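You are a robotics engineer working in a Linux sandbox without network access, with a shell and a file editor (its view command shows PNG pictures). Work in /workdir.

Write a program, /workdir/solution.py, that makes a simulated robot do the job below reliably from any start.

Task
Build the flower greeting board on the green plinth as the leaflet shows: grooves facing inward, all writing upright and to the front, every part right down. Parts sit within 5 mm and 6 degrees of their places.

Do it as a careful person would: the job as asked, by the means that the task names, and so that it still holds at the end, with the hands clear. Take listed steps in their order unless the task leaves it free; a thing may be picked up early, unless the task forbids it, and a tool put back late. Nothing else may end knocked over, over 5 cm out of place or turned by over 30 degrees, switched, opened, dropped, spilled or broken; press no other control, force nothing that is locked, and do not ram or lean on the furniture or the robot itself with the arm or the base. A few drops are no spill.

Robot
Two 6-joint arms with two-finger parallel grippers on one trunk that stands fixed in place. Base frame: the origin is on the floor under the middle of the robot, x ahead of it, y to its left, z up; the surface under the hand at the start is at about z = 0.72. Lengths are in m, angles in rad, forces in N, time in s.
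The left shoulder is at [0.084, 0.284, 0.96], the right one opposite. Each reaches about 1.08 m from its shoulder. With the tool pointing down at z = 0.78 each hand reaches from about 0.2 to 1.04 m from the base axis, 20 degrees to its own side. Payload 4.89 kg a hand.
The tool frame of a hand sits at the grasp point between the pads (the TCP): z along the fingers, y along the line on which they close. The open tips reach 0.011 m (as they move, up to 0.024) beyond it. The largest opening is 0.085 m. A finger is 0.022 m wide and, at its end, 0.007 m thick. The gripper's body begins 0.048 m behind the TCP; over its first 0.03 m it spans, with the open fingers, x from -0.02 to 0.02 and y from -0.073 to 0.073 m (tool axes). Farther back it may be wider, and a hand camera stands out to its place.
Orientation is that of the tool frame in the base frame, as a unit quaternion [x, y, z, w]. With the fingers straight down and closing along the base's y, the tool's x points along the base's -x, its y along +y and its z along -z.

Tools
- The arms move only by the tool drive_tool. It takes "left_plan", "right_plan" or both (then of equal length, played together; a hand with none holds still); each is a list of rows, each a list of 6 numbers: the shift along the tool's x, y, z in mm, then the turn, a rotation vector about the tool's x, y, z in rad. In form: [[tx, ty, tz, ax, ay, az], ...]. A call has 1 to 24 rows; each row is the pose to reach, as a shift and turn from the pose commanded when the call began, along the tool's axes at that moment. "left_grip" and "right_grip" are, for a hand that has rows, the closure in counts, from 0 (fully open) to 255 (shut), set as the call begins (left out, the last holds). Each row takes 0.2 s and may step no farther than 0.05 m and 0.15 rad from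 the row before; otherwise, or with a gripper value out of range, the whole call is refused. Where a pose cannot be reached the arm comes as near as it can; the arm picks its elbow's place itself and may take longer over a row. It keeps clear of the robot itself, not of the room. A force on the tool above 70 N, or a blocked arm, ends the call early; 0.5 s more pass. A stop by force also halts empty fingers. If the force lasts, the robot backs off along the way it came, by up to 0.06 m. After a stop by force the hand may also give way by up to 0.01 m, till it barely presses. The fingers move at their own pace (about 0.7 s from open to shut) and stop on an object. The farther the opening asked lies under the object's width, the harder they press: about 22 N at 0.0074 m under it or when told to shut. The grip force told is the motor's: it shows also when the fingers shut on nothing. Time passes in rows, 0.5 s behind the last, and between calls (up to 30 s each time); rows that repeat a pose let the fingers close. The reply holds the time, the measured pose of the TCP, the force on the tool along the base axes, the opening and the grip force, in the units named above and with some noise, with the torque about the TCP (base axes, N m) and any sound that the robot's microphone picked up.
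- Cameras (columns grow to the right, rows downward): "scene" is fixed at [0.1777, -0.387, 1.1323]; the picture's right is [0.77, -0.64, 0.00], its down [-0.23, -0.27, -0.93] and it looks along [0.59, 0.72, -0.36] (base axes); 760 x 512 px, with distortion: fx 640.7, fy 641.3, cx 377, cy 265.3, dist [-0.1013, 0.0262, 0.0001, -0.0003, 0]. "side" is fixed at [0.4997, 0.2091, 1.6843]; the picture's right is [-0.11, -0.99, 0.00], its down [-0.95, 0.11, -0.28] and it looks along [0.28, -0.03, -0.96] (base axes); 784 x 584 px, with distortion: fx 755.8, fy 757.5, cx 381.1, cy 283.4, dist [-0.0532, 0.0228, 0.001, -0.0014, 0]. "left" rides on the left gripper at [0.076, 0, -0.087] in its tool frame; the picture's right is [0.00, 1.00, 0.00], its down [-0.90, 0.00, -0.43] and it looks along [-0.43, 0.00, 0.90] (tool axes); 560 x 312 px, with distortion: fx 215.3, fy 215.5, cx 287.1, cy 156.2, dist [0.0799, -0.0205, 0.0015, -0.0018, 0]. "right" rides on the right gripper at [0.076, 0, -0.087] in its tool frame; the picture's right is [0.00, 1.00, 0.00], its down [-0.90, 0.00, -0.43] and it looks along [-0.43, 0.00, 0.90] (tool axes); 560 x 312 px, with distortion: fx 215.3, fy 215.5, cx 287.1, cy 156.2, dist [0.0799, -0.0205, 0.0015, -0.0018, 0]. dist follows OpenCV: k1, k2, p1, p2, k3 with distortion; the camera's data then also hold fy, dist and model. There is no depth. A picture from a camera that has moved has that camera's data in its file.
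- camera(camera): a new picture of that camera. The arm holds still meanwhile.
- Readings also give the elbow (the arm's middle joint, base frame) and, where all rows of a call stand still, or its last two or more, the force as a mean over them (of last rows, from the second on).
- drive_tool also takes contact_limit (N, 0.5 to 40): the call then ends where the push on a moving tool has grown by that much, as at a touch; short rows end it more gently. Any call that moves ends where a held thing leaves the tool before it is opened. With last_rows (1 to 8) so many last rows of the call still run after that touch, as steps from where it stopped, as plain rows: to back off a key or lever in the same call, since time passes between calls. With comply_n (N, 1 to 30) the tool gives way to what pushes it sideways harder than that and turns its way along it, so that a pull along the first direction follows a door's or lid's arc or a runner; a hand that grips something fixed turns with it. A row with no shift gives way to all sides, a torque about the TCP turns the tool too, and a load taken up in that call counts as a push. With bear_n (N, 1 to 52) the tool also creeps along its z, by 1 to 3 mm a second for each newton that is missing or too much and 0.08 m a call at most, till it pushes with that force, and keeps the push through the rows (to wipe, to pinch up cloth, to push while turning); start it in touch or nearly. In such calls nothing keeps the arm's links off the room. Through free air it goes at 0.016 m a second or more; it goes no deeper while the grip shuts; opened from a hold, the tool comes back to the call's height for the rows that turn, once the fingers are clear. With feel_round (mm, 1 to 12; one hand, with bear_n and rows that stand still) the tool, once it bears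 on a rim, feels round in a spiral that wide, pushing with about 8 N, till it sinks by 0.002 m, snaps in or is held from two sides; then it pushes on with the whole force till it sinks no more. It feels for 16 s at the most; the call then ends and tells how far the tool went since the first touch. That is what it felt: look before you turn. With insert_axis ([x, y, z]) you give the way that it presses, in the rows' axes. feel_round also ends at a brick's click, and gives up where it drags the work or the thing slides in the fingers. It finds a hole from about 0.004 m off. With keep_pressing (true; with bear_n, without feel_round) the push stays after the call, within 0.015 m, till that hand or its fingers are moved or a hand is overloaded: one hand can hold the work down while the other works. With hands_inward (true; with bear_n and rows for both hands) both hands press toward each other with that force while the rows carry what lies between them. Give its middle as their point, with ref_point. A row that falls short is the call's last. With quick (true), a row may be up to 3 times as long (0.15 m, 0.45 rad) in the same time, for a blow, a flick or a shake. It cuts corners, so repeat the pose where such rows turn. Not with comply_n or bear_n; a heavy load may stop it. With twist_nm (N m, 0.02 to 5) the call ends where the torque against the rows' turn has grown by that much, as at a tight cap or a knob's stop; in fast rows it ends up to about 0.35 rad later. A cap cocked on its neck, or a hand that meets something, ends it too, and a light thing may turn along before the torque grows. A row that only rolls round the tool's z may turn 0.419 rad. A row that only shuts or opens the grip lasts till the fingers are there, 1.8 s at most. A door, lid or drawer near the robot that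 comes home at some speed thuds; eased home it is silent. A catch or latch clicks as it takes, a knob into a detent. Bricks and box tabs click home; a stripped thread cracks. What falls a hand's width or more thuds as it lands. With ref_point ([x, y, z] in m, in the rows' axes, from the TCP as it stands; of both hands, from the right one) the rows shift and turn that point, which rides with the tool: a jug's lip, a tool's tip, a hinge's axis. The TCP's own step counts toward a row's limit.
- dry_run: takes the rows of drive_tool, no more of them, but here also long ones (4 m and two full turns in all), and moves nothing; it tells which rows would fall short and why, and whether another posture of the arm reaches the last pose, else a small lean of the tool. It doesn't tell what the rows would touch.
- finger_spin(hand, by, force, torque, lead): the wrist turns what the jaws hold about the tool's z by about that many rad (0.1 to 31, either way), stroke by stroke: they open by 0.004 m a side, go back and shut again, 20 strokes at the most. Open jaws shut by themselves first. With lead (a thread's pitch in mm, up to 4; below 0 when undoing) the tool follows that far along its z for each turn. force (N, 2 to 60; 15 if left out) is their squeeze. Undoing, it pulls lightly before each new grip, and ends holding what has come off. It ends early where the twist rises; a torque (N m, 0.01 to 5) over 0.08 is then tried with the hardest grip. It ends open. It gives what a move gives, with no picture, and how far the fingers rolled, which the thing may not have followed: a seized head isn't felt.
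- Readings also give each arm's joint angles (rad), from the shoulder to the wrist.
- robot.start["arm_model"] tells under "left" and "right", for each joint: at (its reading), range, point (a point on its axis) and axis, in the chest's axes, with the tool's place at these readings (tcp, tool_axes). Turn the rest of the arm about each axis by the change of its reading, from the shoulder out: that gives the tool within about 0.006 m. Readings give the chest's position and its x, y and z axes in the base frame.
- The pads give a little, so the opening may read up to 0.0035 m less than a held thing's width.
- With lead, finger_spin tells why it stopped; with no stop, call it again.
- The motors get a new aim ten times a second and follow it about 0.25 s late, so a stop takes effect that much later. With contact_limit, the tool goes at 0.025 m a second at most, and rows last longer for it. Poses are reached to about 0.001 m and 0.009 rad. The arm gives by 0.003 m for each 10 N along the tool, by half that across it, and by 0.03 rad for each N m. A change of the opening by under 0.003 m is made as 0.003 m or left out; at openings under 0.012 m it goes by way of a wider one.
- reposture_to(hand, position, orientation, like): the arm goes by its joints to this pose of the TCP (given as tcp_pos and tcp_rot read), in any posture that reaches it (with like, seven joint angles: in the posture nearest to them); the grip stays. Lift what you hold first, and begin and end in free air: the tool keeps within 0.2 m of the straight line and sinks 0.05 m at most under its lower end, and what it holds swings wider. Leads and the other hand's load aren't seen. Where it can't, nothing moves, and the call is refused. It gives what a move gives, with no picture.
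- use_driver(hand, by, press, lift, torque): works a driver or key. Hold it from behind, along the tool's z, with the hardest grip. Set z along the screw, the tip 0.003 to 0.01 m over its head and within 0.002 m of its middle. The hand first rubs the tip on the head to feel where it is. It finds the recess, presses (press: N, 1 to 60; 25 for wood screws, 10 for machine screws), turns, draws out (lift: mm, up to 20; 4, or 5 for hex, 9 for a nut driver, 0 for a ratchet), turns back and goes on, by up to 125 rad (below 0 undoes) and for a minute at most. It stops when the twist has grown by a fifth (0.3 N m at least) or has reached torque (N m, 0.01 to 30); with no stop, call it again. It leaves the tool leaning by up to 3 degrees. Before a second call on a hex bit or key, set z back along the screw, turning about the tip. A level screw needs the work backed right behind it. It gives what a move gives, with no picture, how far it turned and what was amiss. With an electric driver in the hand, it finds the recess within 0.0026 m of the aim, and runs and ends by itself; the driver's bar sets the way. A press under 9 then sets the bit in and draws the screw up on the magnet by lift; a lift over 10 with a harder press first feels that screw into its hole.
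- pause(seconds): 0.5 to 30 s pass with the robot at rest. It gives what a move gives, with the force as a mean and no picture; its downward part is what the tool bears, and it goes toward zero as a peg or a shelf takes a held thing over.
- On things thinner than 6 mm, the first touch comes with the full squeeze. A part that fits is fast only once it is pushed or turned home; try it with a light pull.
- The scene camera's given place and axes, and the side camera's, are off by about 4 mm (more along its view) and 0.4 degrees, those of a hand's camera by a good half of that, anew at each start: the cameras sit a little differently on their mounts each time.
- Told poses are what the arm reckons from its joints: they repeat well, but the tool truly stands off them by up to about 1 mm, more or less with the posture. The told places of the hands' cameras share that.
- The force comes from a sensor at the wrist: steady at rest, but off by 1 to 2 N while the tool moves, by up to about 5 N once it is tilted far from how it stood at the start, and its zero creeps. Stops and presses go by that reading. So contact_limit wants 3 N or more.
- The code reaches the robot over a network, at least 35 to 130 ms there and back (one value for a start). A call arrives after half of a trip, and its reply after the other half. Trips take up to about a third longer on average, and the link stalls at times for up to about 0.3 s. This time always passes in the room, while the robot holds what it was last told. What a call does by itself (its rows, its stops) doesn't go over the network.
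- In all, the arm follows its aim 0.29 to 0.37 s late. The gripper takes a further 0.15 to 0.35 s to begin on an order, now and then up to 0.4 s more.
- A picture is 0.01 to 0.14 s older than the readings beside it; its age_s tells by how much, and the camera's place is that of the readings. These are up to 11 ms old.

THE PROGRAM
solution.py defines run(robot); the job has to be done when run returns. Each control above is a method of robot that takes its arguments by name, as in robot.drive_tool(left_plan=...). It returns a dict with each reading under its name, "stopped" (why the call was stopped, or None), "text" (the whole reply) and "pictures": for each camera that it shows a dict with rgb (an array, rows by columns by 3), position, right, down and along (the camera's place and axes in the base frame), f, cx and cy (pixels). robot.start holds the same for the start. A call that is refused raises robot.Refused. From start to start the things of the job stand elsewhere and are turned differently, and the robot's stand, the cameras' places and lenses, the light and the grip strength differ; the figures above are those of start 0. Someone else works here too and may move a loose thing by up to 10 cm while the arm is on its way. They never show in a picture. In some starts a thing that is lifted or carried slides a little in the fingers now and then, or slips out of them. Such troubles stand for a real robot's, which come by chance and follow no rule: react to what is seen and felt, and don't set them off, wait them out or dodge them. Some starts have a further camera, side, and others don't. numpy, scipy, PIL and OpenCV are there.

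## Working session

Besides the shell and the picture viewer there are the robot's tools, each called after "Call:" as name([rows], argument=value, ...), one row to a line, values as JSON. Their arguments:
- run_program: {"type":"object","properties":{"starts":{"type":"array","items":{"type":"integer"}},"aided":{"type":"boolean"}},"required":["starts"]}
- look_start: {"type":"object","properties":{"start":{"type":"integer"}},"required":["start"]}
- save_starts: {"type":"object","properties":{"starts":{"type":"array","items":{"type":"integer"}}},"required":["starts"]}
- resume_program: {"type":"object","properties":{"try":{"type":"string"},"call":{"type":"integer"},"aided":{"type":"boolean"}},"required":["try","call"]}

Start 0 reads:
time_s: 0.0
left_tcp_pos: [0.5017, 0.3632, 1.0066]
left_tcp_rot: [0.0, 1.0, 0.0, 0.0]
left_force: [0.0, 0.0, 0.0]
left_torque: [0.0, 0.0, 0.0]
left_finger_gap: 0.0851
left_finger_force: 0.1
left_joint angles: [-0.178, -0.103, 0.0, 2.023, 1.918, 1.571, -0.178]
left_elbow: [0.0181, 0.4049, 1.383]
right_tcp_pos: [0.5511, -0.101, 0.9997]
right_tcp_rot: [0.0, 1.0, 0.0, 0.0]
right_force: [0.0, 0.0, 0.0]
right_torque: [0.0, 0.0, 0.0]
right_finger_gap: 0.0851
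right_finger_force: 0.1
right_joint angles: [0.346, 0.239, 0.0, 1.672, 1.911, 1.571, 0.346]
right_elbow: [0.152, -0.379, 1.3731]
chest position: [-0.0002, 0.0001, 0.9599]
chest axes: [[1.0, 0.0, 0.0], [0.0, 1.0, 0.0], [0.0, 0.0, 1.0]]
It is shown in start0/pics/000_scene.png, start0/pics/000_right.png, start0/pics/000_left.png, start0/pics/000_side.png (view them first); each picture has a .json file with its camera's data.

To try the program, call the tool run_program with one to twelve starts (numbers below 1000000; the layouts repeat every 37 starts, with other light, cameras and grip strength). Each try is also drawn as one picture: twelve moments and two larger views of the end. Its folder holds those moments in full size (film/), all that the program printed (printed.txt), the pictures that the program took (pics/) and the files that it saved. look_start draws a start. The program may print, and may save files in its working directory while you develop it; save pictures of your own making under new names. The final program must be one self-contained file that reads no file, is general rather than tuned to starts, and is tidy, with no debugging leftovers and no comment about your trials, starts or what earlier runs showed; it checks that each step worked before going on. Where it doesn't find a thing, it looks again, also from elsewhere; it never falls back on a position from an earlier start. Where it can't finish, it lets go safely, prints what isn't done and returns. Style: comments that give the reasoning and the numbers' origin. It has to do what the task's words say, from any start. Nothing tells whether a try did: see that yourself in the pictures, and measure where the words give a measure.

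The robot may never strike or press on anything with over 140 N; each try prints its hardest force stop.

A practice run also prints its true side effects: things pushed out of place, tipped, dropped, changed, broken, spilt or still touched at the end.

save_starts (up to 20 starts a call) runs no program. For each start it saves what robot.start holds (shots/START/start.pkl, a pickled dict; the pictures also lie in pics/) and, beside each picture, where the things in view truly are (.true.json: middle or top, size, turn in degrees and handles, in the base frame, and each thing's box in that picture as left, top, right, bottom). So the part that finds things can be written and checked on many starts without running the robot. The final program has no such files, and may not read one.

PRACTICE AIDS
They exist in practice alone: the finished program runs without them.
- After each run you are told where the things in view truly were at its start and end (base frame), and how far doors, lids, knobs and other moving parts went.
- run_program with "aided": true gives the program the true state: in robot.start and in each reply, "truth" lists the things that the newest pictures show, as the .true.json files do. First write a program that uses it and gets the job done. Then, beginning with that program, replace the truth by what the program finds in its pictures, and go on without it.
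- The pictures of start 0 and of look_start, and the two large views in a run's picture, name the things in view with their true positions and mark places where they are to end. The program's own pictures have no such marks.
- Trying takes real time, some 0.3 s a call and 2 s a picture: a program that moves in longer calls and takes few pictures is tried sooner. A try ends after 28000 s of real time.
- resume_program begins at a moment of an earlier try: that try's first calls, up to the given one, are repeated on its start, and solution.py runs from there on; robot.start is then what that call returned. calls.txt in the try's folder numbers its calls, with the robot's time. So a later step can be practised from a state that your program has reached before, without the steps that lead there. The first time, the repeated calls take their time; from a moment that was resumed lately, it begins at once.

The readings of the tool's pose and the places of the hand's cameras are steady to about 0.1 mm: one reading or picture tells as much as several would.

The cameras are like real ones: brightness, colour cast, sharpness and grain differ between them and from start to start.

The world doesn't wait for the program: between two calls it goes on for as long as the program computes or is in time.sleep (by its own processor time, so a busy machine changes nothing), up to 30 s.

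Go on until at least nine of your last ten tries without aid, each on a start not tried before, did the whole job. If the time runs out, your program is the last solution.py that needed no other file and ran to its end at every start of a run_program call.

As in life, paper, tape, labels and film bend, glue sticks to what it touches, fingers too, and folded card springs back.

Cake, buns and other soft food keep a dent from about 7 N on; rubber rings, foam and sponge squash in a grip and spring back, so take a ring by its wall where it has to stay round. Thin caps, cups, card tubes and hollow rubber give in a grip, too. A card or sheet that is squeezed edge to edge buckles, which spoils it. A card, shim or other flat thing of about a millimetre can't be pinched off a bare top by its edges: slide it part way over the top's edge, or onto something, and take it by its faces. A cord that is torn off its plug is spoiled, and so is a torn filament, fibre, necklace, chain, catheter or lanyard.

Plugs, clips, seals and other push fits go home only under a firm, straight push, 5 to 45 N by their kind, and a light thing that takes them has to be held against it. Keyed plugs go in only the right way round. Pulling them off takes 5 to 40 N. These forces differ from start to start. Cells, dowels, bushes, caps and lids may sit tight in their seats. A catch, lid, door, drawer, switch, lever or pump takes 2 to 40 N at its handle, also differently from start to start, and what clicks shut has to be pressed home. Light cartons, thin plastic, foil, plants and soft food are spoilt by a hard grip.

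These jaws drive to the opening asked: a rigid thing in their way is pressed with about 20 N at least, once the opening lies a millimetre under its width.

```bash
cd /workdir; ls -laR . | head -50; cat start0/pics/*.json; nproc; free -g; python3 -c "import cv2, scipy, numpy; print(cv2.__version__, scipy.__version__, numpy.__version__)"; pip list 2>/dev/null
```

```text
.:
total 16
drwxr-xr-x  4 agent agent 4096 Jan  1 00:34 .
drwxr-xr-x 22 root  root  4096 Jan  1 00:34 ..
drwxr-xr-x  2 agent agent 4096 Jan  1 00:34 pics
drwxr-xr-x  3 agent agent 4096 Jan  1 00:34 start0

./pics:
total 8
drwxr-xr-x 2 agent agent 4096 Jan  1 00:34 .
drwxr-xr-x 4 agent agent 4096 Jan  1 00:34 ..

./start0:
total 12
drwxr-xr-x 3 agent agent 4096 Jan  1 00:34 .
drwxr-xr-x 4 agent agent 4096 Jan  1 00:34 ..
drwxr-xr-x 2 agent agent 4096 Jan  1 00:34 pics

./start0/pics:
total 1812
drwxr-xr-x 2 agent agent   4096 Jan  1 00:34 .
drwxr-xr-x 3 agent agent   4096 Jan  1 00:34 ..
-rw-r--r-- 1 agent agent    275 Jan  1  1970 000_left.json
-rw-r--r-- 1 agent agent 257461 Jan  1  1970 000_left.png
-rw-r--r-- 1 agent agent    276 Jan  1  1970 000_right.json
-rw-r--r-- 1 agent agent 255649 Jan  1  1970 000_right.png
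-rw-r--r-- 1 agent agent    276 Jan  1  1970 000_scene.json
-rw-r--r-- 1 agent agent 599390 Jan  1  1970 000_scene.png
-rw-r--r-- 1 agent agent    274 Jan  1  1970 000_side.json
-rw-r--r-- 1 agent agent 710315 Jan  1  1970 000_side.png
{"position": [0.4251, 0.364, 1.0941], "right": [-0.0004, 1.0, -0.0022], "down": [0.9028, 0.0013, 0.4302], "along": [0.4302, -0.0018, -0.9028], "f": 215.3, "cx": 287.1, "cy": 156.2, "fy": 215.5, "dist": [0.0799, -0.0205, 0.0015, -0.0018, 0], "model": "radial", "age_s": 0.041}{"position": [0.4751, -0.1014, 1.0864], "right": [0.0007, 1.0, -0.0017], "down": [0.9031, 0.0001, 0.4296], "along": [0.4296, -0.0018, -0.9031], "f": 215.3, "cx": 287.1, "cy": 156.2, "fy": 215.5, "dist": [0.0799, -0.0205, 0.0015, -0.0018, 0], "model": "radial", "age_s": 0.043}{"position": [0.1777, -0.387, 1.1323], "right": [0.7715, -0.6363, 0.0], "down": [-0.2264, -0.2745, -0.9345], "along": [0.5946, 0.721, -0.3558], "f": 640.7, "cx": 377.0, "cy": 265.3, "fy": 641.3, "dist": [-0.1013, 0.0262, 0.0001, -0.0003, 0], "model": "radial", "age_s": 0.029}{"position": [0.4997, 0.2091, 1.6843], "right": [-0.1118, -0.9937, 0.0], "down": [-0.9549, 0.1074, -0.277], "along": [0.2752, -0.031, -0.9609], "f": 755.8, "cx": 381.1, "cy": 283.4, "fy": 757.5, "dist": [-0.0532, 0.0228, 0.001, -0.0014, 0], "model": "radial", "age_s": 0.04}2
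               total        used        free      shared  buff/cache   available
Mem:               3           0           3           0           0           3
Swap:              0           0           0
4.12.0 1.16.1 2.3.5
```

View /workdir/start0/pics/000_scene.png

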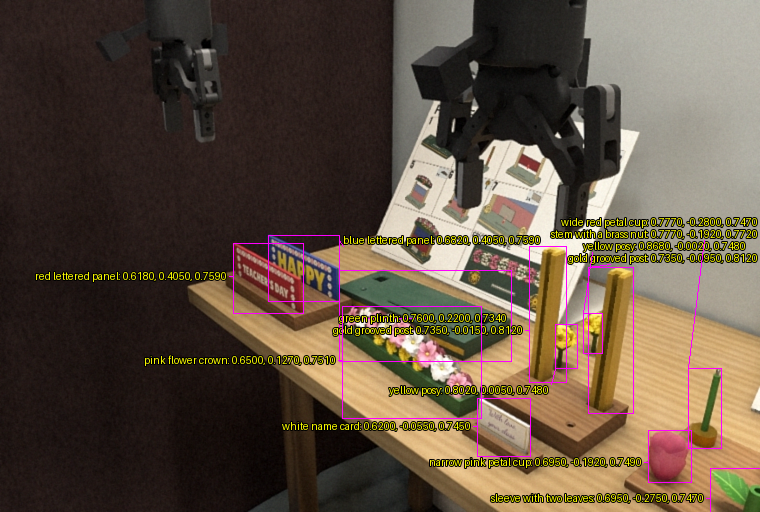

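View /workdir/start0/pics/000_side.png

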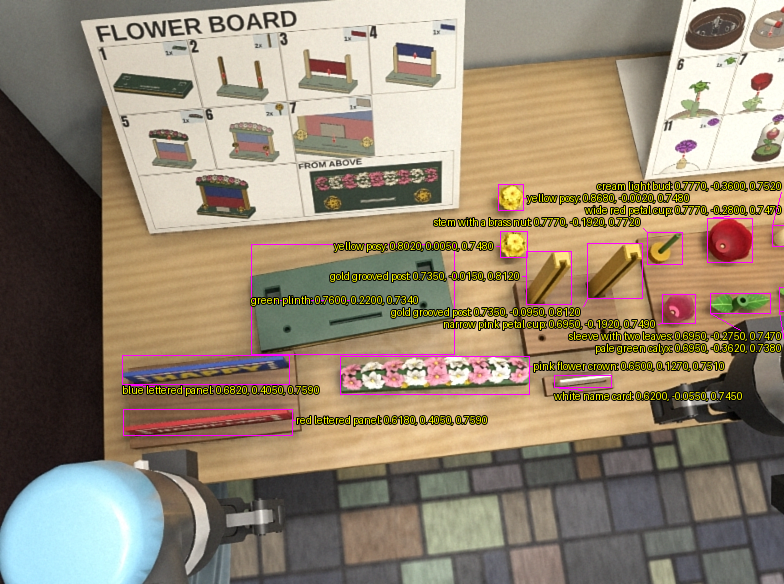

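View /workdir/start0/pics/000_left.png

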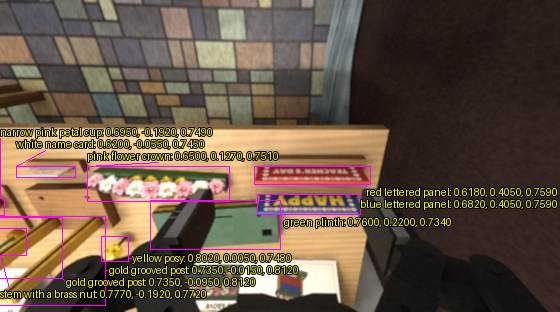

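View /workdir/start0/pics/000_right.png

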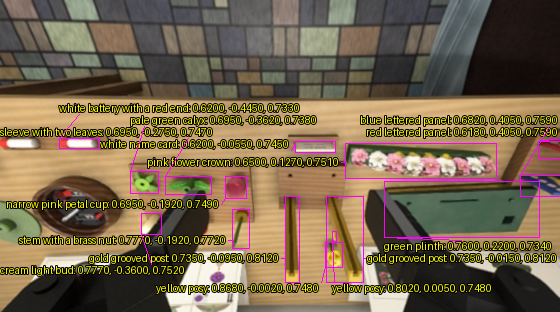

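Call:
save_starts(starts=[0,1,2,3,4,5,6,7,8,9,10,11,12,13,14,15,16,17,18,19])

```text
shots/0: start.pkl, pics/000_scene.true.json, pics/000_right.true.json, pics/000_left.true.json, pics/000_side.true.json
shots/1: start.pkl, pics/000_scene.true.json, pics/000_right.true.json, pics/000_left.true.json, pics/000_side.true.json
shots/2: start.pkl, pics/000_scene.true.json, pics/000_right.true.json, pics/000_left.true.json, pics/000_side.true.json
shots/3: start.pkl, pics/000_scene.true.json, pics/000_right.true.json, pics/000_left.true.json, pics/000_side.true.json
shots/4: start.pkl, pics/000_scene.true.json, pics/000_right.true.json, pics/000_left.true.json, pics/000_side.true.json
shots/5: start.pkl, pics/000_scene.true.json, pics/000_right.true.json, pics/000_left.true.json, pics/000_side.true.json
shots/6: start.pkl, pics/000_scene.true.json, pics/000_right.true.json, pics/000_left.true.json, pics/000_side.true.json
shots/7: start.pkl, pics/000_scene.true.json, pics/000_right.true.json, pics/000_left.true.json, pics/000_side.true.json
shots/8: start.pkl, pics/000_scene.true.json, pics/000_right.true.json, pics/000_left.true.json, pics/000_side.true.json
shots/9: start.pkl, pics/000_scene.true.json, pics/000_right.true.json, pics/000_left.true.json, pics/000_side.true.json
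shots/10: start.pkl, pics/000_scene.true.json, pics/000_right.true.json, pics/000_left.true.json, pics/000_side.true.json
shots/11: start.pkl, pics/000_scene.true.json, pics/000_right.true.json, pics/000_left.true.json, pics/000_side.true.json
shots/12: start.pkl, pics/000_scene.true.json, pics/000_right.true.json, pics/000_left.true.json, pics/000_side.true.json
shots/13: start.pkl, pics/000_scene.true.json, pics/000_right.true.json, pics/000_left.true.json, pics/000_side.true.json
shots/14: start.pkl, pics/000_scene.true.json, pics/000_right.true.json, pics/000_left.true.json, pics/000_side.true.json
shots/15: start.pkl, pics/000_scene.true.json, pics/000_right.true.json, pics/000_left.true.json, pics/000_side.true.json
shots/16: start.pkl, pics/000_scene.true.json, pics/000_right.true.json, pics/000_left.true.json, pics/000_side.true.json
shots/17: start.pkl, pics/000_scene.true.json, pics/000_right.true.json, pics/000_left.true.json, pics/000_side.true.json
shots/18: start.pkl, pics/000_scene.true.json, pics/000_right.true.json, pics/000_left.true.json, pics/000_side.true.json
shots/19: start.pkl, pics/000_scene.true.json, pics/000_right.true.json, pics/000_left.true.json, pics/000_side.true.json
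```

```bash
cd /workdir; ls -R shots/0; cat shots/0/pics/000_side.true.json; echo; python3 -c "
import pickle,pprint
s=pickle.load(open('shots/0/start.pkl','rb'))
for k,v in s.items():
    if k=='pictures':
        for c,p in v.items(): print(c,{a:(b if a!='rgb' else b.shape) for a,b in p.items()})
    else: print(k, v)
"
```

```text
shots/0:
pics
start.pkl

shots/0/pics:
000_left.json
000_left.png
000_left.true.json
000_right.json
000_right.png
000_right.true.json
000_scene.json
000_scene.png
000_scene.true.json
000_side.json
000_side.png
000_side.true.json
{"time_s": 0.0, "things": [{"name": "green plinth", "centre": [0.76, 0.22, 0.734], "size": [0.25, 0.1, 0.028], "yaw": -86.0, "tilt": 0, "foot_top_z": [0.72, 0.748], "box": [251, 244, 454, 354]}, {"name": "red lettered panel", "centre": [0.618, 0.405, 0.759], "size": [0.192, 0.005, 0.066], "yaw": -90.0, "tilt": 0, "foot_top_z": [0.726, 0.792], "box": [123, 409, 292, 435]}, {"name": "blue lettered panel", "centre": [0.682, 0.405, 0.759], "size": [0.192, 0.005, 0.066], "yaw": -90.0, "tilt": 0, "foot_top_z": [0.726, 0.792], "box": [122, 355, 289, 384]}, {"name": "gold grooved post", "centre": [0.735, -0.015, 0.812], "size": [0.018, 0.018, 0.173], "yaw": -180.0, "tilt": 0, "foot_top_z": [0.726, 0.899], "box": [526, 251, 571, 304]}, {"name": "yellow posy", "centre": [0.802, 0.005, 0.748], "size": [0.036, 0.034, 0.056], "yaw": -14.0, "tilt": 0, "foot_top_z": [0.72, 0.776], "box": [500, 231, 527, 257]}, {"name": "gold grooved post", "centre": [0.735, -0.095, 0.812], "size": [0.018, 0.018, 0.173], "yaw": -180.0, "tilt": 0, "foot_top_z": [0.726, 0.899], "box": [587, 243, 642, 298]}, {"name": "yellow posy", "centre": [0.868, -0.002, 0.748], "size": [0.036, 0.034, 0.056], "yaw": -126.0, "tilt": 0, "foot_top_z": [0.72, 0.776],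 "box": [498, 184, 523, 210]}, {"name": "pink flower crown", "centre": [0.65, 0.127, 0.751], "size": [0.236, 0.032, 0.062], "yaw": 86.0, "tilt": 0, "foot_top_z": [0.72, 0.782], "box": [340, 356, 529, 394]}, {"name": "white name card", "centre": [0.62, -0.055, 0.745], "size": [0.064, 0.003, 0.04], "yaw": -90.0, "tilt": 0, "foot_top_z": [0.725, 0.765], "box": [554, 375, 611, 387]}, {"name": "narrow pink petal cup", "centre": [0.695, -0.192, 0.749], "size": [0.036, 0.036, 0.038], "yaw": -90.0, "tilt": 0, "foot_top_z": [0.73, 0.768], "box": [662, 294, 695, 323]}, {"name": "sleeve with two leaves", "centre": [0.695, -0.275, 0.747], "size": [0.082, 0.024, 0.034], "yaw": -90.0, "tilt": 0, "foot_top_z": [0.73, 0.764], "box": [710, 293, 770, 313]}, {"name": "stem with a brass nut", "centre": [0.777, -0.192, 0.772], "size": [0.026, 0.026, 0.085], "yaw": -90.0, "tilt": 0, "foot_top_z": [0.73, 0.815], "box": [647, 232, 682, 264]}, {"name": "wide red petal cup", "centre": [0.777, -0.28, 0.747], "size": [0.055, 0.055, 0.034], "yaw": -90.0, "tilt": 0, "foot_top_z": [0.73, 0.764], "box": [707, 218, 752, 262]}, {"name": "pale green calyx", "centre": [0.695, -0.362, 0.738], "size": [0.044, 0.046, 0.015], "yaw": -90.0, "tilt": 0, "foot_top_z": [0.73, 0.745], "box": [779, 287, 791, 311]}, {"name": "cream light bud", "centre": [0.777, -0.36, 0.752], "size": [0.018, 0.018, 0.044], "yaw": -90.0, "tilt": 0, "foot_top_z": [0.73, 0.774], "box": [772, 225, 791, 246]}, {"name": "white battery with a red end", "centre": [0.62, -0.445, 0.733], "size": [0.05, 0.014, 0.014], "yaw": -90.0, "tilt": 0, "foot_top_z": [0.726, 0.74]}]}
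stopped None
text time_s: 0.0
left_tcp_pos: [0.5017, 0.3632, 1.0066]
left_tcp_rot: [0.0, 1.0, 0.0, 0.0]
left_force: [0.0, 0.0, 0.0]
left_torque: [0.0, 0.0, 0.0]
left_finger_gap: 0.0851
left_finger_force: 0.1
left_joint angles: [-0.178, -0.103, 0.0, 2.023, 1.918, 1.571, -0.178]
left_elbow: [0.0181, 0.4049, 1.383]
right_tcp_pos: [0.5511, -0.101, 0.9997]
right_tcp_rot: [0.0, 1.0, 0.0, 0.0]
right_force: [0.0, 0.0, 0.0]
right_torque: [0.0, 0.0, 0.0]
right_finger_gap: 0.0851
right_finger_force: 0.1
right_joint angles: [0.346, 0.239, 0.0, 1.672, 1.911, 1.571, 0.346]
right_elbow: [0.152, -0.379, 1.3731]
chest position: [-0.0002, 0.0001, 0.9599]
chest axes: [[1.0, 0.0, 0.0], [0.0, 1.0, 0.0], [0.0, 0.0, 1.0]]
time_s 0.0
left_tcp_pos [0.5017, 0.3632, 1.0066]
left_tcp_rot [0.0, 1.0, 0.0, 0.0]
left_force [0.0, 0.0, 0.0]
left_torque [0.0, 0.0, 0.0]
left_finger_gap 0.0851
left_finger_force 0.1
left_joint angles [-0.178, -0.103, 0.0, 2.023, 1.918, 1.571, -0.178]
left_elbow [0.0181, 0.4049, 1.383]
right_tcp_pos [0.5511, -0.101, 0.9997]
right_tcp_rot [0.0, 1.0, 0.0, 0.0]
right_force [0.0, 0.0, 0.0]
right_torque [0.0, 0.0, 0.0]
right_finger_gap 0.0851
right_finger_force 0.1
right_joint angles [0.346, 0.239, 0.0, 1.672, 1.911, 1.571, 0.346]
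right_elbow [0.152, -0.379, 1.3731]
chest position [-0.0002, 0.0001, 0.9599]
chest axes [[1.0, 0.0, 0.0], [0.0, 1.0, 0.0], [0.0, 0.0, 1.0]]
scene {'position': array([ 0.1777, -0.387 ,  1.1323]), 'right': array([ 0.7715, -0.6363,  0.    ]), 'down': array([-0.2264, -0.2745, -0.9345]), 'along': array([ 0.5946,  0.721 , -0.3558]), 'f': 640.7, 'cx': 377.0, 'cy': 265.3, 'fy': 641.3, 'dist': array([-1.013e-01,  2.620e-02,  1.000e-04, -3.000e-04,  0.000e+00]), 'model': 'radial', 'age_s': 0.029, 'rgb': (512, 760, 3)}
right {'position': array([ 0.4751, -0.1014,  1.0864]), 'right': array([ 7.0e-04,  1.0e+00, -1.7e-03]), 'down': array([9.031e-01, 1.000e-04, 4.296e-01]), 'along': array([ 0.4296, -0.0018, -0.9031]), 'f': 215.3, 'cx': 287.1, 'cy': 156.2, 'fy': 215.5, 'dist': array([ 0.0799, -0.0205,  0.0015, -0.0018,  0.    ]), 'model': 'radial', 'age_s': 0.043, 'rgb': (312, 560, 3)}
left {'position': array([0.4251, 0.364 , 1.0941]), 'right': array([-4.0e-04,  1.0e+00, -2.2e-03]), 'down': array([0.9028, 0.0013, 0.4302]), 'along': array([ 0.4302, -0.0018, -0.9028]), 'f': 215.3, 'cx': 287.1, 'cy': 156.2, 'fy': 215.5, 'dist': array([ 0.0799, -0.0205,  0.0015, -0.0018,  0.    ]), 'model': 'radial', 'age_s': 0.041, 'rgb': (312, 560, 3)}
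side {'position': array([0.4997, 0.2091, 1.6843]), 'right': array([-0.1118, -0.9937,  0.    ]), 'down': array([-0.9549,  0.1074, -0.277 ]), 'along': array([ 0.2752, -0.031 , -0.9609]), 'f': 755.8, 'cx': 381.1, 'cy': 283.4, 'fy': 757.5, 'dist': array([-0.0532,  0.0228,  0.001 , -0.0014,  0.    ]), 'model': 'radial', 'age_s': 0.04, 'rgb': (584, 784, 3)}
arm_model {'left': {'at': [-0.1782, -0.10315, 0.0, 2.02266, 1.91899, 1.57045, -0.1775], 'range': [[-2.96706, 2.96706], [-1.65806, 1.95477], [0.0, 0.0], [0.03491, 2.86234], [-1.15192, 4.76475], [-2.96706, 2.96706], [-3.05433, 3.05433]], 'point': [[0.06, 0.42, 0.0], [0.0845, 0.2842, 0.0], [0.0845, 0.2842, 0.0], [0.0182, 0.4054, 0.4227], [0.3807, 0.4706, 0.2888], [0.4033, 0.3457, 0.2888], [0.5016, 0.3633, 0.1888]], 'axis': [[0.0, 0.0, -1.0], [-0.1772, 0.9842, 0.0], [0.0, 0.0, 0.0], [-0.1772, 0.9842, 0.0], [0.1772, -0.9842, 0.0], [0.9842, 0.1772, -0.0005], [0.0005, 0.0005, 1.0]], 'slides': [False, False, False, False, False, False, False], 'tcp': [0.5016, 0.3633, 0.0467], 'tool_axes': [[-1.0, -0.0007, 0.0005], [-0.0007, 1.0, -0.0005], [-0.0005, -0.0005, -1.0]]}, 'right': {'at': [0.34488, 0.23928, 0.0, 1.67272, 1.91148, 1.57045, 0.34505], 'range': [[-2.96706, 2.96706], [-1.65806, 1.95477], [0.0, 0.0], [0.03491, 2.86234], [-1.15192, 4.76475], [-2.96706, 2.96706], [-3.05433, 3.05433]], 'point': [[0.06, -0.42, 0.0], [0.0134, -0.2901, 0.0], [0.0134, -0.2901, 0.0], [0.1524, -0.3794, 0.4129], [0.5001, -0.2545, 0.2817], [0.4571, -0.135, 0.2817], [0.5512, -0.1011, 0.1817]], 'axis': [[0.0, 0.0, 1.0], [-0.338, 0.9411, 0.0], [0.0, 0.0, 0.0], [-0.338, 0.9411, 0.0], [0.338, -0.9411, 0.0], [-0.9411, -0.338, 0.0005], [-0.0006, 0.0002, -1.0]], 'slides': [False, False, False, False, False, False, False], 'tcp': [0.5511, -0.1011, 0.0396], 'tool_axes':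 [[-1.0, 0.0002, 0.0006], [0.0002, 1.0, 0.0002], [-0.0006, 0.0002, -1.0]]}}
```

Call:
save_starts(starts=[20,21,22,23,24,25,26,27,28,29,30,31,32,33,34,35,36])

```text
shots/20: start.pkl, pics/000_scene.true.json, pics/000_right.true.json, pics/000_left.true.json, pics/000_side.true.json
shots/21: start.pkl, pics/000_scene.true.json, pics/000_right.true.json, pics/000_left.true.json, pics/000_side.true.json
shots/22: start.pkl, pics/000_scene.true.json, pics/000_right.true.json, pics/000_left.true.json, pics/000_side.true.json
shots/23: start.pkl, pics/000_scene.true.json, pics/000_right.true.json, pics/000_left.true.json, pics/000_side.true.json
shots/24: start.pkl, pics/000_scene.true.json, pics/000_right.true.json, pics/000_left.true.json, pics/000_side.true.json
shots/25: start.pkl, pics/000_scene.true.json, pics/000_right.true.json, pics/000_left.true.json, pics/000_side.true.json
shots/26: start.pkl, pics/000_scene.true.json, pics/000_right.true.json, pics/000_left.true.json, pics/000_side.true.json
shots/27: start.pkl, pics/000_scene.true.json, pics/000_right.true.json, pics/000_left.true.json, pics/000_side.true.json
shots/28: start.pkl, pics/000_scene.true.json, pics/000_right.true.json, pics/000_left.true.json, pics/000_side.true.json
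shots/29: start.pkl, pics/000_scene.true.json, pics/000_right.true.json, pics/000_left.true.json, pics/000_side.true.json
shots/30: start.pkl, pics/000_scene.true.json, pics/000_right.true.json, pics/000_left.true.json, pics/000_side.true.json
shots/31: start.pkl, pics/000_scene.true.json, pics/000_right.true.json, pics/000_left.true.json, pics/000_side.true.json
shots/32: start.pkl, pics/000_scene.true.json, pics/000_right.true.json, pics/000_left.true.json, pics/000_side.true.json
shots/33: start.pkl, pics/000_scene.true.json, pics/000_right.true.json, pics/000_left.true.json, pics/000_side.true.json
shots/34: start.pkl, pics/000_scene.true.json, pics/000_right.true.json, pics/000_left.true.json, pics/000_side.true.json
shots/35: start.pkl, pics/000_scene.true.json, pics/000_right.true.json, pics/000_left.true.json, pics/000_side.true.json
shots/36: start.pkl, pics/000_scene.true.json, pics/000_right.true.json, pics/000_left.true.json, pics/000_side.true.json
```

```bash
cd /workdir; cat > tab.py <<'E'
import json,glob,pickle,sys
for s in range(37):
    try: st=pickle.load(open(f'shots/{s}/start.pkl','rb'))
    except: continue
    th={}
    for f in glob.glob(f'shots/{s}/pics/*.true.json'):
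        for t in json.load(open(f))['things']:
            th[(t['name'],tuple(t['centre']))]=t
    print('START',s,list(st['pictures']),st['left_tcp_pos'],st['right_tcp_pos'],st['chest position'],st['pictures']['scene']['position'])
    for k in sorted(th):
        t=th[k]
        if any(w in t['name'] for w in ['plinth','panel','post','posy','crown','card']):
            print('   ',t['name'],t['centre'],t['size'],t['yaw'],t['tilt'],t['foot_top_z'])
E
python3 tab.py | head -130
```

```text
START 0 ['scene', 'right', 'left', 'side'] [0.5017, 0.3632, 1.0066] [0.5511, -0.101, 0.9997] [-0.0002, 0.0001, 0.9599] [ 0.1777 -0.387   1.1323]
    blue lettered panel [0.682, 0.405, 0.759] [0.192, 0.005, 0.066] -90.0 0 [0.726, 0.792]
    gold grooved post [0.735, -0.095, 0.812] [0.018, 0.018, 0.173] -180.0 0 [0.726, 0.899]
    gold grooved post [0.735, -0.015, 0.812] [0.018, 0.018, 0.173] -180.0 0 [0.726, 0.899]
    green plinth [0.76, 0.22, 0.734] [0.25, 0.1, 0.028] -86.0 0 [0.72, 0.748]
    pink flower crown [0.65, 0.127, 0.751] [0.236, 0.032, 0.062] 86.0 0 [0.72, 0.782]
    red lettered panel [0.618, 0.405, 0.759] [0.192, 0.005, 0.066] -90.0 0 [0.726, 0.792]
    white name card [0.62, -0.055, 0.745] [0.064, 0.003, 0.04] -90.0 0 [0.725, 0.765]
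    yellow posy [0.802, 0.005, 0.748] [0.036, 0.034, 0.056] -14.0 0 [0.72, 0.776]
    yellow posy [0.868, -0.002, 0.748] [0.036, 0.034, 0.056] -126.0 0 [0.72, 0.776]
START 1 ['scene', 'right', 'left', 'side'] [0.739, 0.3208, 0.9749] [0.6629, -0.2475, 1.0532] [0.0, 0.0, 0.96] [ 0.267  -0.5774  1.0395]
    blue lettered panel [0.732, 0.355, 0.759] [0.192, 0.005, 0.066] -90.0 0 [0.726, 0.792]
    gold grooved post [0.785, -0.145, 0.812] [0.018, 0.018, 0.173] -180.0 0 [0.726, 0.899]
    gold grooved post [0.785, -0.065, 0.812] [0.018, 0.018, 0.173] -180.0 0 [0.726, 0.899]
    green plinth [0.833, 0.124, 0.734] [0.25, 0.1, 0.028] -92.0 0 [0.72, 0.748]
    pink flower crown [0.697, 0.096, 0.751] [0.236, 0.032, 0.062] -105.0 0 [0.72, 0.782]
    red lettered panel [0.668, 0.355, 0.759] [0.192, 0.005, 0.066] -90.0 0 [0.726, 0.792]
    white name card [0.67, -0.105, 0.745] [0.064, 0.003, 0.04] -90.0 0 [0.725, 0.765]
    yellow posy [0.856, -0.063, 0.748] [0.036, 0.034, 0.056] -177.0 0 [0.72, 0.776]
    yellow posy [0.963, -0.087, 0.748] [0.036, 0.034, 0.056] 89.0 0 [0.72, 0.776]
START 2 ['scene', 'right', 'left', 'side'] [0.6683, 0.3983, 0.9852] [0.5385, -0.1552, 1.0553] [-0.0002, 0.0, 0.9601] [ 0.0243 -0.8325  1.091 ]
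    blue lettered panel [0.682, 0.355, 0.759] [0.192, 0.005, 0.066] -90.0 0 [0.726, 0.792]
    gold grooved post [0.735, -0.145, 0.812] [0.018, 0.018, 0.173] -180.0 0 [0.726, 0.899]
    gold grooved post [0.735, -0.065, 0.812] [0.018, 0.018, 0.173] -180.0 0 [0.726, 0.899]
    green plinth [0.814, 0.177, 0.734] [0.25, 0.1, 0.028] -88.0 0 [0.72, 0.748]
    pink flower crown [0.664, 0.085, 0.751] [0.236, 0.032, 0.062] -102.0 0 [0.72, 0.782]
    red lettered panel [0.618, 0.355, 0.759] [0.192, 0.005, 0.066] -90.0 0 [0.726, 0.792]
    white name card [0.62, -0.105, 0.745] [0.064, 0.003, 0.04] -90.0 0 [0.725, 0.765]
    yellow posy [0.791, -0.029, 0.748] [0.036, 0.034, 0.056] 90.0 0 [0.72, 0.776]
    yellow posy [0.832, -0.145, 0.748] [0.036, 0.034, 0.056] 97.0 0 [0.72, 0.776]
START 3 ['scene', 'right', 'left', 'side'] [0.5947, 0.3227, 1.0205] [0.5469, -0.1224, 1.02] [-0.0001, -0.0, 0.9601] [ 0.3728 -0.5627  1.0573]
    blue lettered panel [0.682, 0.355, 0.759] [0.192, 0.005, 0.066] -90.0 0 [0.726, 0.792]
    gold grooved post [0.735, -0.145, 0.812] [0.018, 0.018, 0.173] -180.0 0 [0.726, 0.899]
    gold grooved post [0.735, -0.065, 0.812] [0.018, 0.018, 0.173] -180.0 0 [0.726, 0.899]
    green plinth [0.789, 0.151, 0.734] [0.25, 0.1, 0.028] -90.0 0 [0.72, 0.748]
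    pink flower crown [0.634, 0.076, 0.751] [0.236, 0.032, 0.062] 106.0 0 [0.72, 0.782]
    red lettered panel [0.618, 0.355, 0.759] [0.192, 0.005, 0.066] -90.0 0 [0.726, 0.792]
    white name card [0.62, -0.105, 0.745] [0.064, 0.003, 0.04] -90.0 0 [0.725, 0.765]
    yellow posy [0.841, -0.101, 0.748] [0.036, 0.034, 0.056] 46.0 0 [0.72, 0.776]
    yellow posy [0.909, -0.047, 0.748] [0.036, 0.034, 0.056] 65.0 0 [0.72, 0.776]
START 4 ['scene', 'right', 'left', 'side'] [0.5562, 0.2822, 0.9709] [0.68, -0.2001, 0.9975] [0.0001, 0.0001, 0.96] [ 0.3722 -0.5847  1.1144]
    blue lettered panel [0.732, 0.405, 0.759] [0.192, 0.005, 0.066] -90.0 0 [0.726, 0.792]
    gold grooved post [0.785, -0.095, 0.812] [0.018, 0.018, 0.173] -180.0 0 [0.726, 0.899]
    gold grooved post [0.785, -0.015, 0.812] [0.018, 0.018, 0.173] -180.0 0 [0.726, 0.899]
    green plinth [0.856, 0.216, 0.734] [0.25, 0.1, 0.028] -94.0 0 [0.72, 0.748]
    pink flower crown [0.709, 0.129, 0.751] [0.236, 0.032, 0.062] -113.0 0 [0.72, 0.782]
    red lettered panel [0.668, 0.405, 0.759] [0.192, 0.005, 0.066] -90.0 0 [0.726, 0.792]
    white name card [0.67, -0.055, 0.745] [0.064, 0.003, 0.04] -90.0 0 [0.725, 0.765]
    yellow posy [0.835, -0.008, 0.748] [0.036, 0.034, 0.056] 162.0 0 [0.72, 0.776]
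    yellow posy [0.898, 0.022, 0.748] [0.036, 0.034, 0.056] -16.0 0 [0.72, 0.776]
START 5 ['scene', 'right', 'left', 'side'] [0.5085, 0.3243, 1.0455] [0.6181, -0.1889, 0.9679] [-0.0, 0.0, 0.9601] [ 0.6483 -0.6565  1.2275]
    blue lettered panel [0.732, 0.355, 0.759] [0.192, 0.005, 0.066] -90.0 0 [0.726, 0.792]
    gold grooved post [0.785, -0.145, 0.812] [0.018, 0.018, 0.173] -180.0 0 [0.726, 0.899]
    gold grooved post [0.785, -0.065, 0.812] [0.018, 0.018, 0.173] -180.0 0 [0.726, 0.899]
    green plinth [0.851, 0.136, 0.734] [0.25, 0.1, 0.028] -80.0 0 [0.72, 0.748]
    pink flower crown [0.659, 0.103, 0.751] [0.236, 0.032, 0.062] 95.0 0 [0.72, 0.782]
    red lettered panel [0.668, 0.355, 0.759] [0.192, 0.005, 0.066] -90.0 0 [0.726, 0.792]
    white name card [0.67, -0.105, 0.745] [0.064, 0.003, 0.04] -90.0 0 [0.725, 0.765]
    yellow posy [0.734, 0.034, 0.748] [0.036, 0.034, 0.056] 114.0 0 [0.72, 0.776]
    yellow posy [0.883, -0.188, 0.748] [0.036, 0.034, 0.056] 79.0 0 [0.72, 0.776]
START 6 ['scene', 'right', 'left', 'side'] [0.5381, 0.5688, 1.0062] [0.5543, 0.0836, 1.0018] [0.0, -0.0002, 0.96] [ 0.6244 -0.7307  1.252 ]
    blue lettered panel [0.267, 0.698, 0.759] [0.192, 0.005, 0.066] -45.0 0 [0.726, 0.792]
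    gold grooved post [0.601, 0.438, 0.812] [0.018, 0.018, 0.173] -135.0 0 [0.726, 0.899]
    gold grooved post [0.658, 0.382, 0.812] [0.018, 0.018, 0.173] -135.0 0 [0.726, 0.899]
    green plinth [0.454, 0.648, 0.734] [0.25, 0.1, 0.028] -36.0 0 [0.72, 0.748]
    pink flower crown [0.389, 0.48, 0.751] [0.236, 0.032, 0.062] -48.0 0 [0.72, 0.782]
    red lettered panel [0.221, 0.653, 0.759] [0.192, 0.005, 0.066] -45.0 0 [0.726, 0.792]
    white name card [0.548, 0.329, 0.745] [0.064, 0.003, 0.04] -45.0 0 [0.725, 0.765]
    yellow posy [0.528, 0.285, 0.748] [0.036, 0.034, 0.056] 79.0 0 [0.72, 0.776]
    yellow posy [0.561, 0.509, 0.748] [0.036, 0.034, 0.056] 43.0 0 [0.72, 0.776]
START 7 ['scene', 'right', 'left', 'side'] [0.5757, 0.2955, 1.0186] [0.5242, -0.1976, 1.0074] [-0.0, -0.0001, 0.9602] [ 0.0682 -0.5004  1.1712]
    blue lettered panel [0.682, 0.355, 0.759] [0.192, 0.005, 0.066] -90.0 0 [0.726, 0.792]
    gold grooved post [0.735, -0.145, 0.812] [0.018, 0.018, 0.173] -180.0 0 [0.726, 0.899]
    gold grooved post [0.735, -0.065, 0.812] [0.018, 0.018, 0.173] -180.0 0 [0.726, 0.899]
    green plinth [0.81, 0.137, 0.734] [0.25, 0.1, 0.028] -95.0 0 [0.72, 0.748]
    pink flower crown [0.622, 0.118, 0.751] [0.236, 0.032, 0.062] -88.0 0 [0.72, 0.782]
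    red lettered panel [0.618, 0.355, 0.759] [0.192, 0.005, 0.066] -90.0 0 [0.726, 0.792]
    white name card [0.62, -0.105, 0.745] [0.064, 0.003, 0.04] -90.0 0 [0.725, 0.765]
    yellow posy [0.621, -0.206, 0.748] [0.036, 0.034, 0.056] -45.0 0 [0.72, 0.776]
    yellow posy [0.845, -0.042, 0.748] [0.036, 0.034, 0.056] -35.0 0 [0.72, 0.776]
START 8 ['scene', 'right', 'left', 'side'] [0.5504, 0.2328, 0.9694] [0.521, -0.2067, 1.0656] [0.0001, -0.0002, 0.96] [ 0.1367 -0.6229  1.0677]
    blue lettered panel [0.682, 0.355, 0.759] [0.192, 0.005, 0.066] -90.0 0 [0.726, 0.792]
    gold grooved post [0.735, -0.145, 0.812] [0.018, 0.018, 0.173] -180.0 0 [0.726, 0.899]
    gold grooved post [0.735, -0.065, 0.812] [0.018, 0.018, 0.173] -180.0 0 [0.726, 0.899]
    green plinth [0.81, 0.113, 0.734] [0.25, 0.1, 0.028] -87.0 0 [0.72, 0.748]
    pink flower crown [0.6, 0.097, 0.751] [0.236, 0.032, 0.062] -82.0 0 [0.72, 0.782]
    red lettered panel [0.618, 0.355, 0.759] [0.192, 0.005, 0.066] -90.0 0 [0.726, 0.792]
    white name card [0.62, -0.105, 0.745] [0.064, 0.003, 0.04] -90.0 0 [0.725, 0.765]
    yellow posy [0.624, -0.247, 0.748] [0.036, 0.034, 0.056] -7.0 0 [0.72, 0.776]
    yellow posy [0.688, 0.031, 0.748] [0.036, 0.034, 0.056] 45.0 0 [0.72, 0.776]
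START 9 ['scene', 'right', 'left', 'side'] [0.5578, 0.0576, 1.0595] [0.5653, -0.3829, 1.0367] [0.0002, 0.0001, 0.9601] [-0.0425 -0.4157  1.1354]
    blue lettered panel [0.945, -0.019, 0.759] [0.192, 0.005, 0.066] -135.0 0 [0.726, 0.792]
    gold grooved post [0.629, -0.41, 0.812] [0.018, 0.018, 0.173] 135.0 0 [0.726, 0.899]
    gold grooved post [0.686, -0.353, 0.812] [0.018, 0.018, 0.173] 135.0 0 [0.726, 0.899]
    green plinth [0.842, -0.274, 0.734] [0.25, 0.1, 0.028] -144.0 0 [0.72, 0.748]
    pink flower crown [0.694, -0.147, 0.751] [0.236, 0.032, 0.062] -135.0 0 [0.72, 0.782]
    red lettered panel [0.9, 0.027, 0.759] [0.192, 0.005, 0.066] -135.0 0 [0.726, 0.792]
    white name card [0.576, -0.3, 0.745] [0.064, 0.003, 0.04] -135.0 0 [0.725, 0.765]
    yellow posy [0.565, -0.254, 0.748] [0.036, 0.034, 0.056] 171.0 0 [0.72, 0.776]
    yellow posy [0.737, -0.202, 0.748] [0.036, 0.034, 0.056] 85.0 0 [0.72, 0.776]
START 10 ['scene', 'right', 'left', 'side'] [0.5585, 0.0516, 1.0587] [0.5744, -0.4208, 1.0592] [-0.0001, 0.0001, 0.9599] [ 0.0029 -0.5526  1.0423]
    blue lettered panel [0.945, -0.019, 0.759] [0.192, 0.005, 0.066] -135.0 0 [0.726, 0.792]
    gold grooved post [0.629, -0.41, 0.812] [0.018, 0.018, 0.173] 135.0 0 [0.726, 0.899]
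    gold grooved post [0.686, -0.353, 0.812] [0.018, 0.018, 0.173] 135.0 0 [0.726, 0.899]
    green plinth [0.886, -0.212, 0.734] [0.25, 0.1, 0.028] -137.0 0 [0.72, 0.748]
    pink flower crown [0.731, -0.185, 0.751] [0.236, 0.032, 0.062] -123.0 0 [0.72, 0.782]
    red lettered panel [0.9, 0.027, 0.759] [0.192, 0.005, 0.066] -135.0 0 [0.726, 0.792]
    white name card [0.576, -0.3, 0.745] [0.064, 0.003, 0.04] -135.0 0 [0.725, 0.765]
    yellow posy [0.656, -0.15, 0.748] [0.036, 0.034, 0.056] 33.0 0 [0.72, 0.776]
    yellow posy [0.756, -0.37, 0.748] [0.036, 0.034, 0.056] -13.0 0 [0.72, 0.776]
START 11 ['scene', 'right', 'left', 'side'] [0.5721, 0.259, 0.9917] [0.5316, -0.1766, 0.993] [0.0001, -0.0, 0.9599] [ 0.8228 -0.6446  1.1632]
    blue lettered panel [0.732, 0.355, 0.759] [0.192, 0.005, 0.066] -90.0 0 [0.726, 0.792]
    gold grooved post [0.785, -0.145, 0.812] [0.018, 0.018, 0.173] -180.0 0 [0.726, 0.899]
    gold grooved post [0.785, -0.065, 0.812] [0.018, 0.018, 0.173] -180.0 0 [0.726, 0.899]
    green plinth [0.817, 0.123, 0.734] [0.25, 0.1, 0.028] -84.0 0 [0.72, 0.748]
    pink flower crown [0.675, 0.099, 0.751] [0.236, 0.032, 0.062] -77.0 0 [0.72, 0.782]
    red lettered panel [0.668, 0.355, 0.759] [0.192, 0.005, 0.066] -90.0 0 [0.726, 0.792]
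    white name card [0.67, -0.105, 0.745] [0.064, 0.003, 0.04] -90.0 0 [0.725, 0.765]
    yellow posy [0.898, -0.152, 0.748] [0.036, 0.034, 0.056] 132.0 0 [0.72, 0.776]
    yellow posy [0.951, -0.039, 0.748] [0.036, 0.034, 0.056] 169.0 0 [0.72, 0.776]
START 12 ['scene', 'right', 'left', 'side'] [0.617, 0.3673, 1.018] [0.5455, -0.1296, 0.9699] [0.0001, 0.0001, 0.9599] [ 0.8976 -0.6143  1.2079]
    blue lettered panel [0.682, 0.405, 0.759] [0.192, 0.005, 0.066] -90.0 0 [0.726, 0.792]
    gold grooved post [0.735, -0.095, 0.812] [0.018, 0.018, 0.173] -180.0 0 [0.726, 0.899]
    gold grooved post [0.735, -0.015, 0.812] [0.018, 0.018, 0.173] -180.0 0 [0.726, 0.899]
    green plinth [0.762, 0.21, 0.734] [0.25, 0.1, 0.028] -87.0 0 [0.72, 0.748]
    pink flower crown [0.635, 0.155, 0.751] [0.236, 0.032, 0.062] -99.0 0 [0.72, 0.782]
    red lettered panel [0.618, 0.405, 0.759] [0.192, 0.005, 0.066] -90.0 0 [0.726, 0.792]
    white name card [0.62, -0.055, 0.745] [0.064, 0.003, 0.04] -90.0 0 [0.725, 0.765]
    yellow posy [0.637, -0.142, 0.748] [0.036, 0.034, 0.056] 93.0 0 [0.72, 0.776]
    yellow posy [0.899, -0.017, 0.748] [0.036, 0.034, 0.056] 59.0 0 [0.72, 0.776]Traceback (most recent call last):
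  File "/workdir/tab.py", line 13, in <module>
    print('   ',t['name'],t['centre'],t['size'],t['yaw'],t['tilt'],t['foot_top_z'])
    ~~~~~^^^^^^^^^^^^^^^^^^^^^^^^^^^^^^^^^^^^^^^^^^^^^^^^^^^^^^^^^^^^^^^^^^^^^^^^^^
BrokenPipeError: [Errno 32] Broken pipe
```

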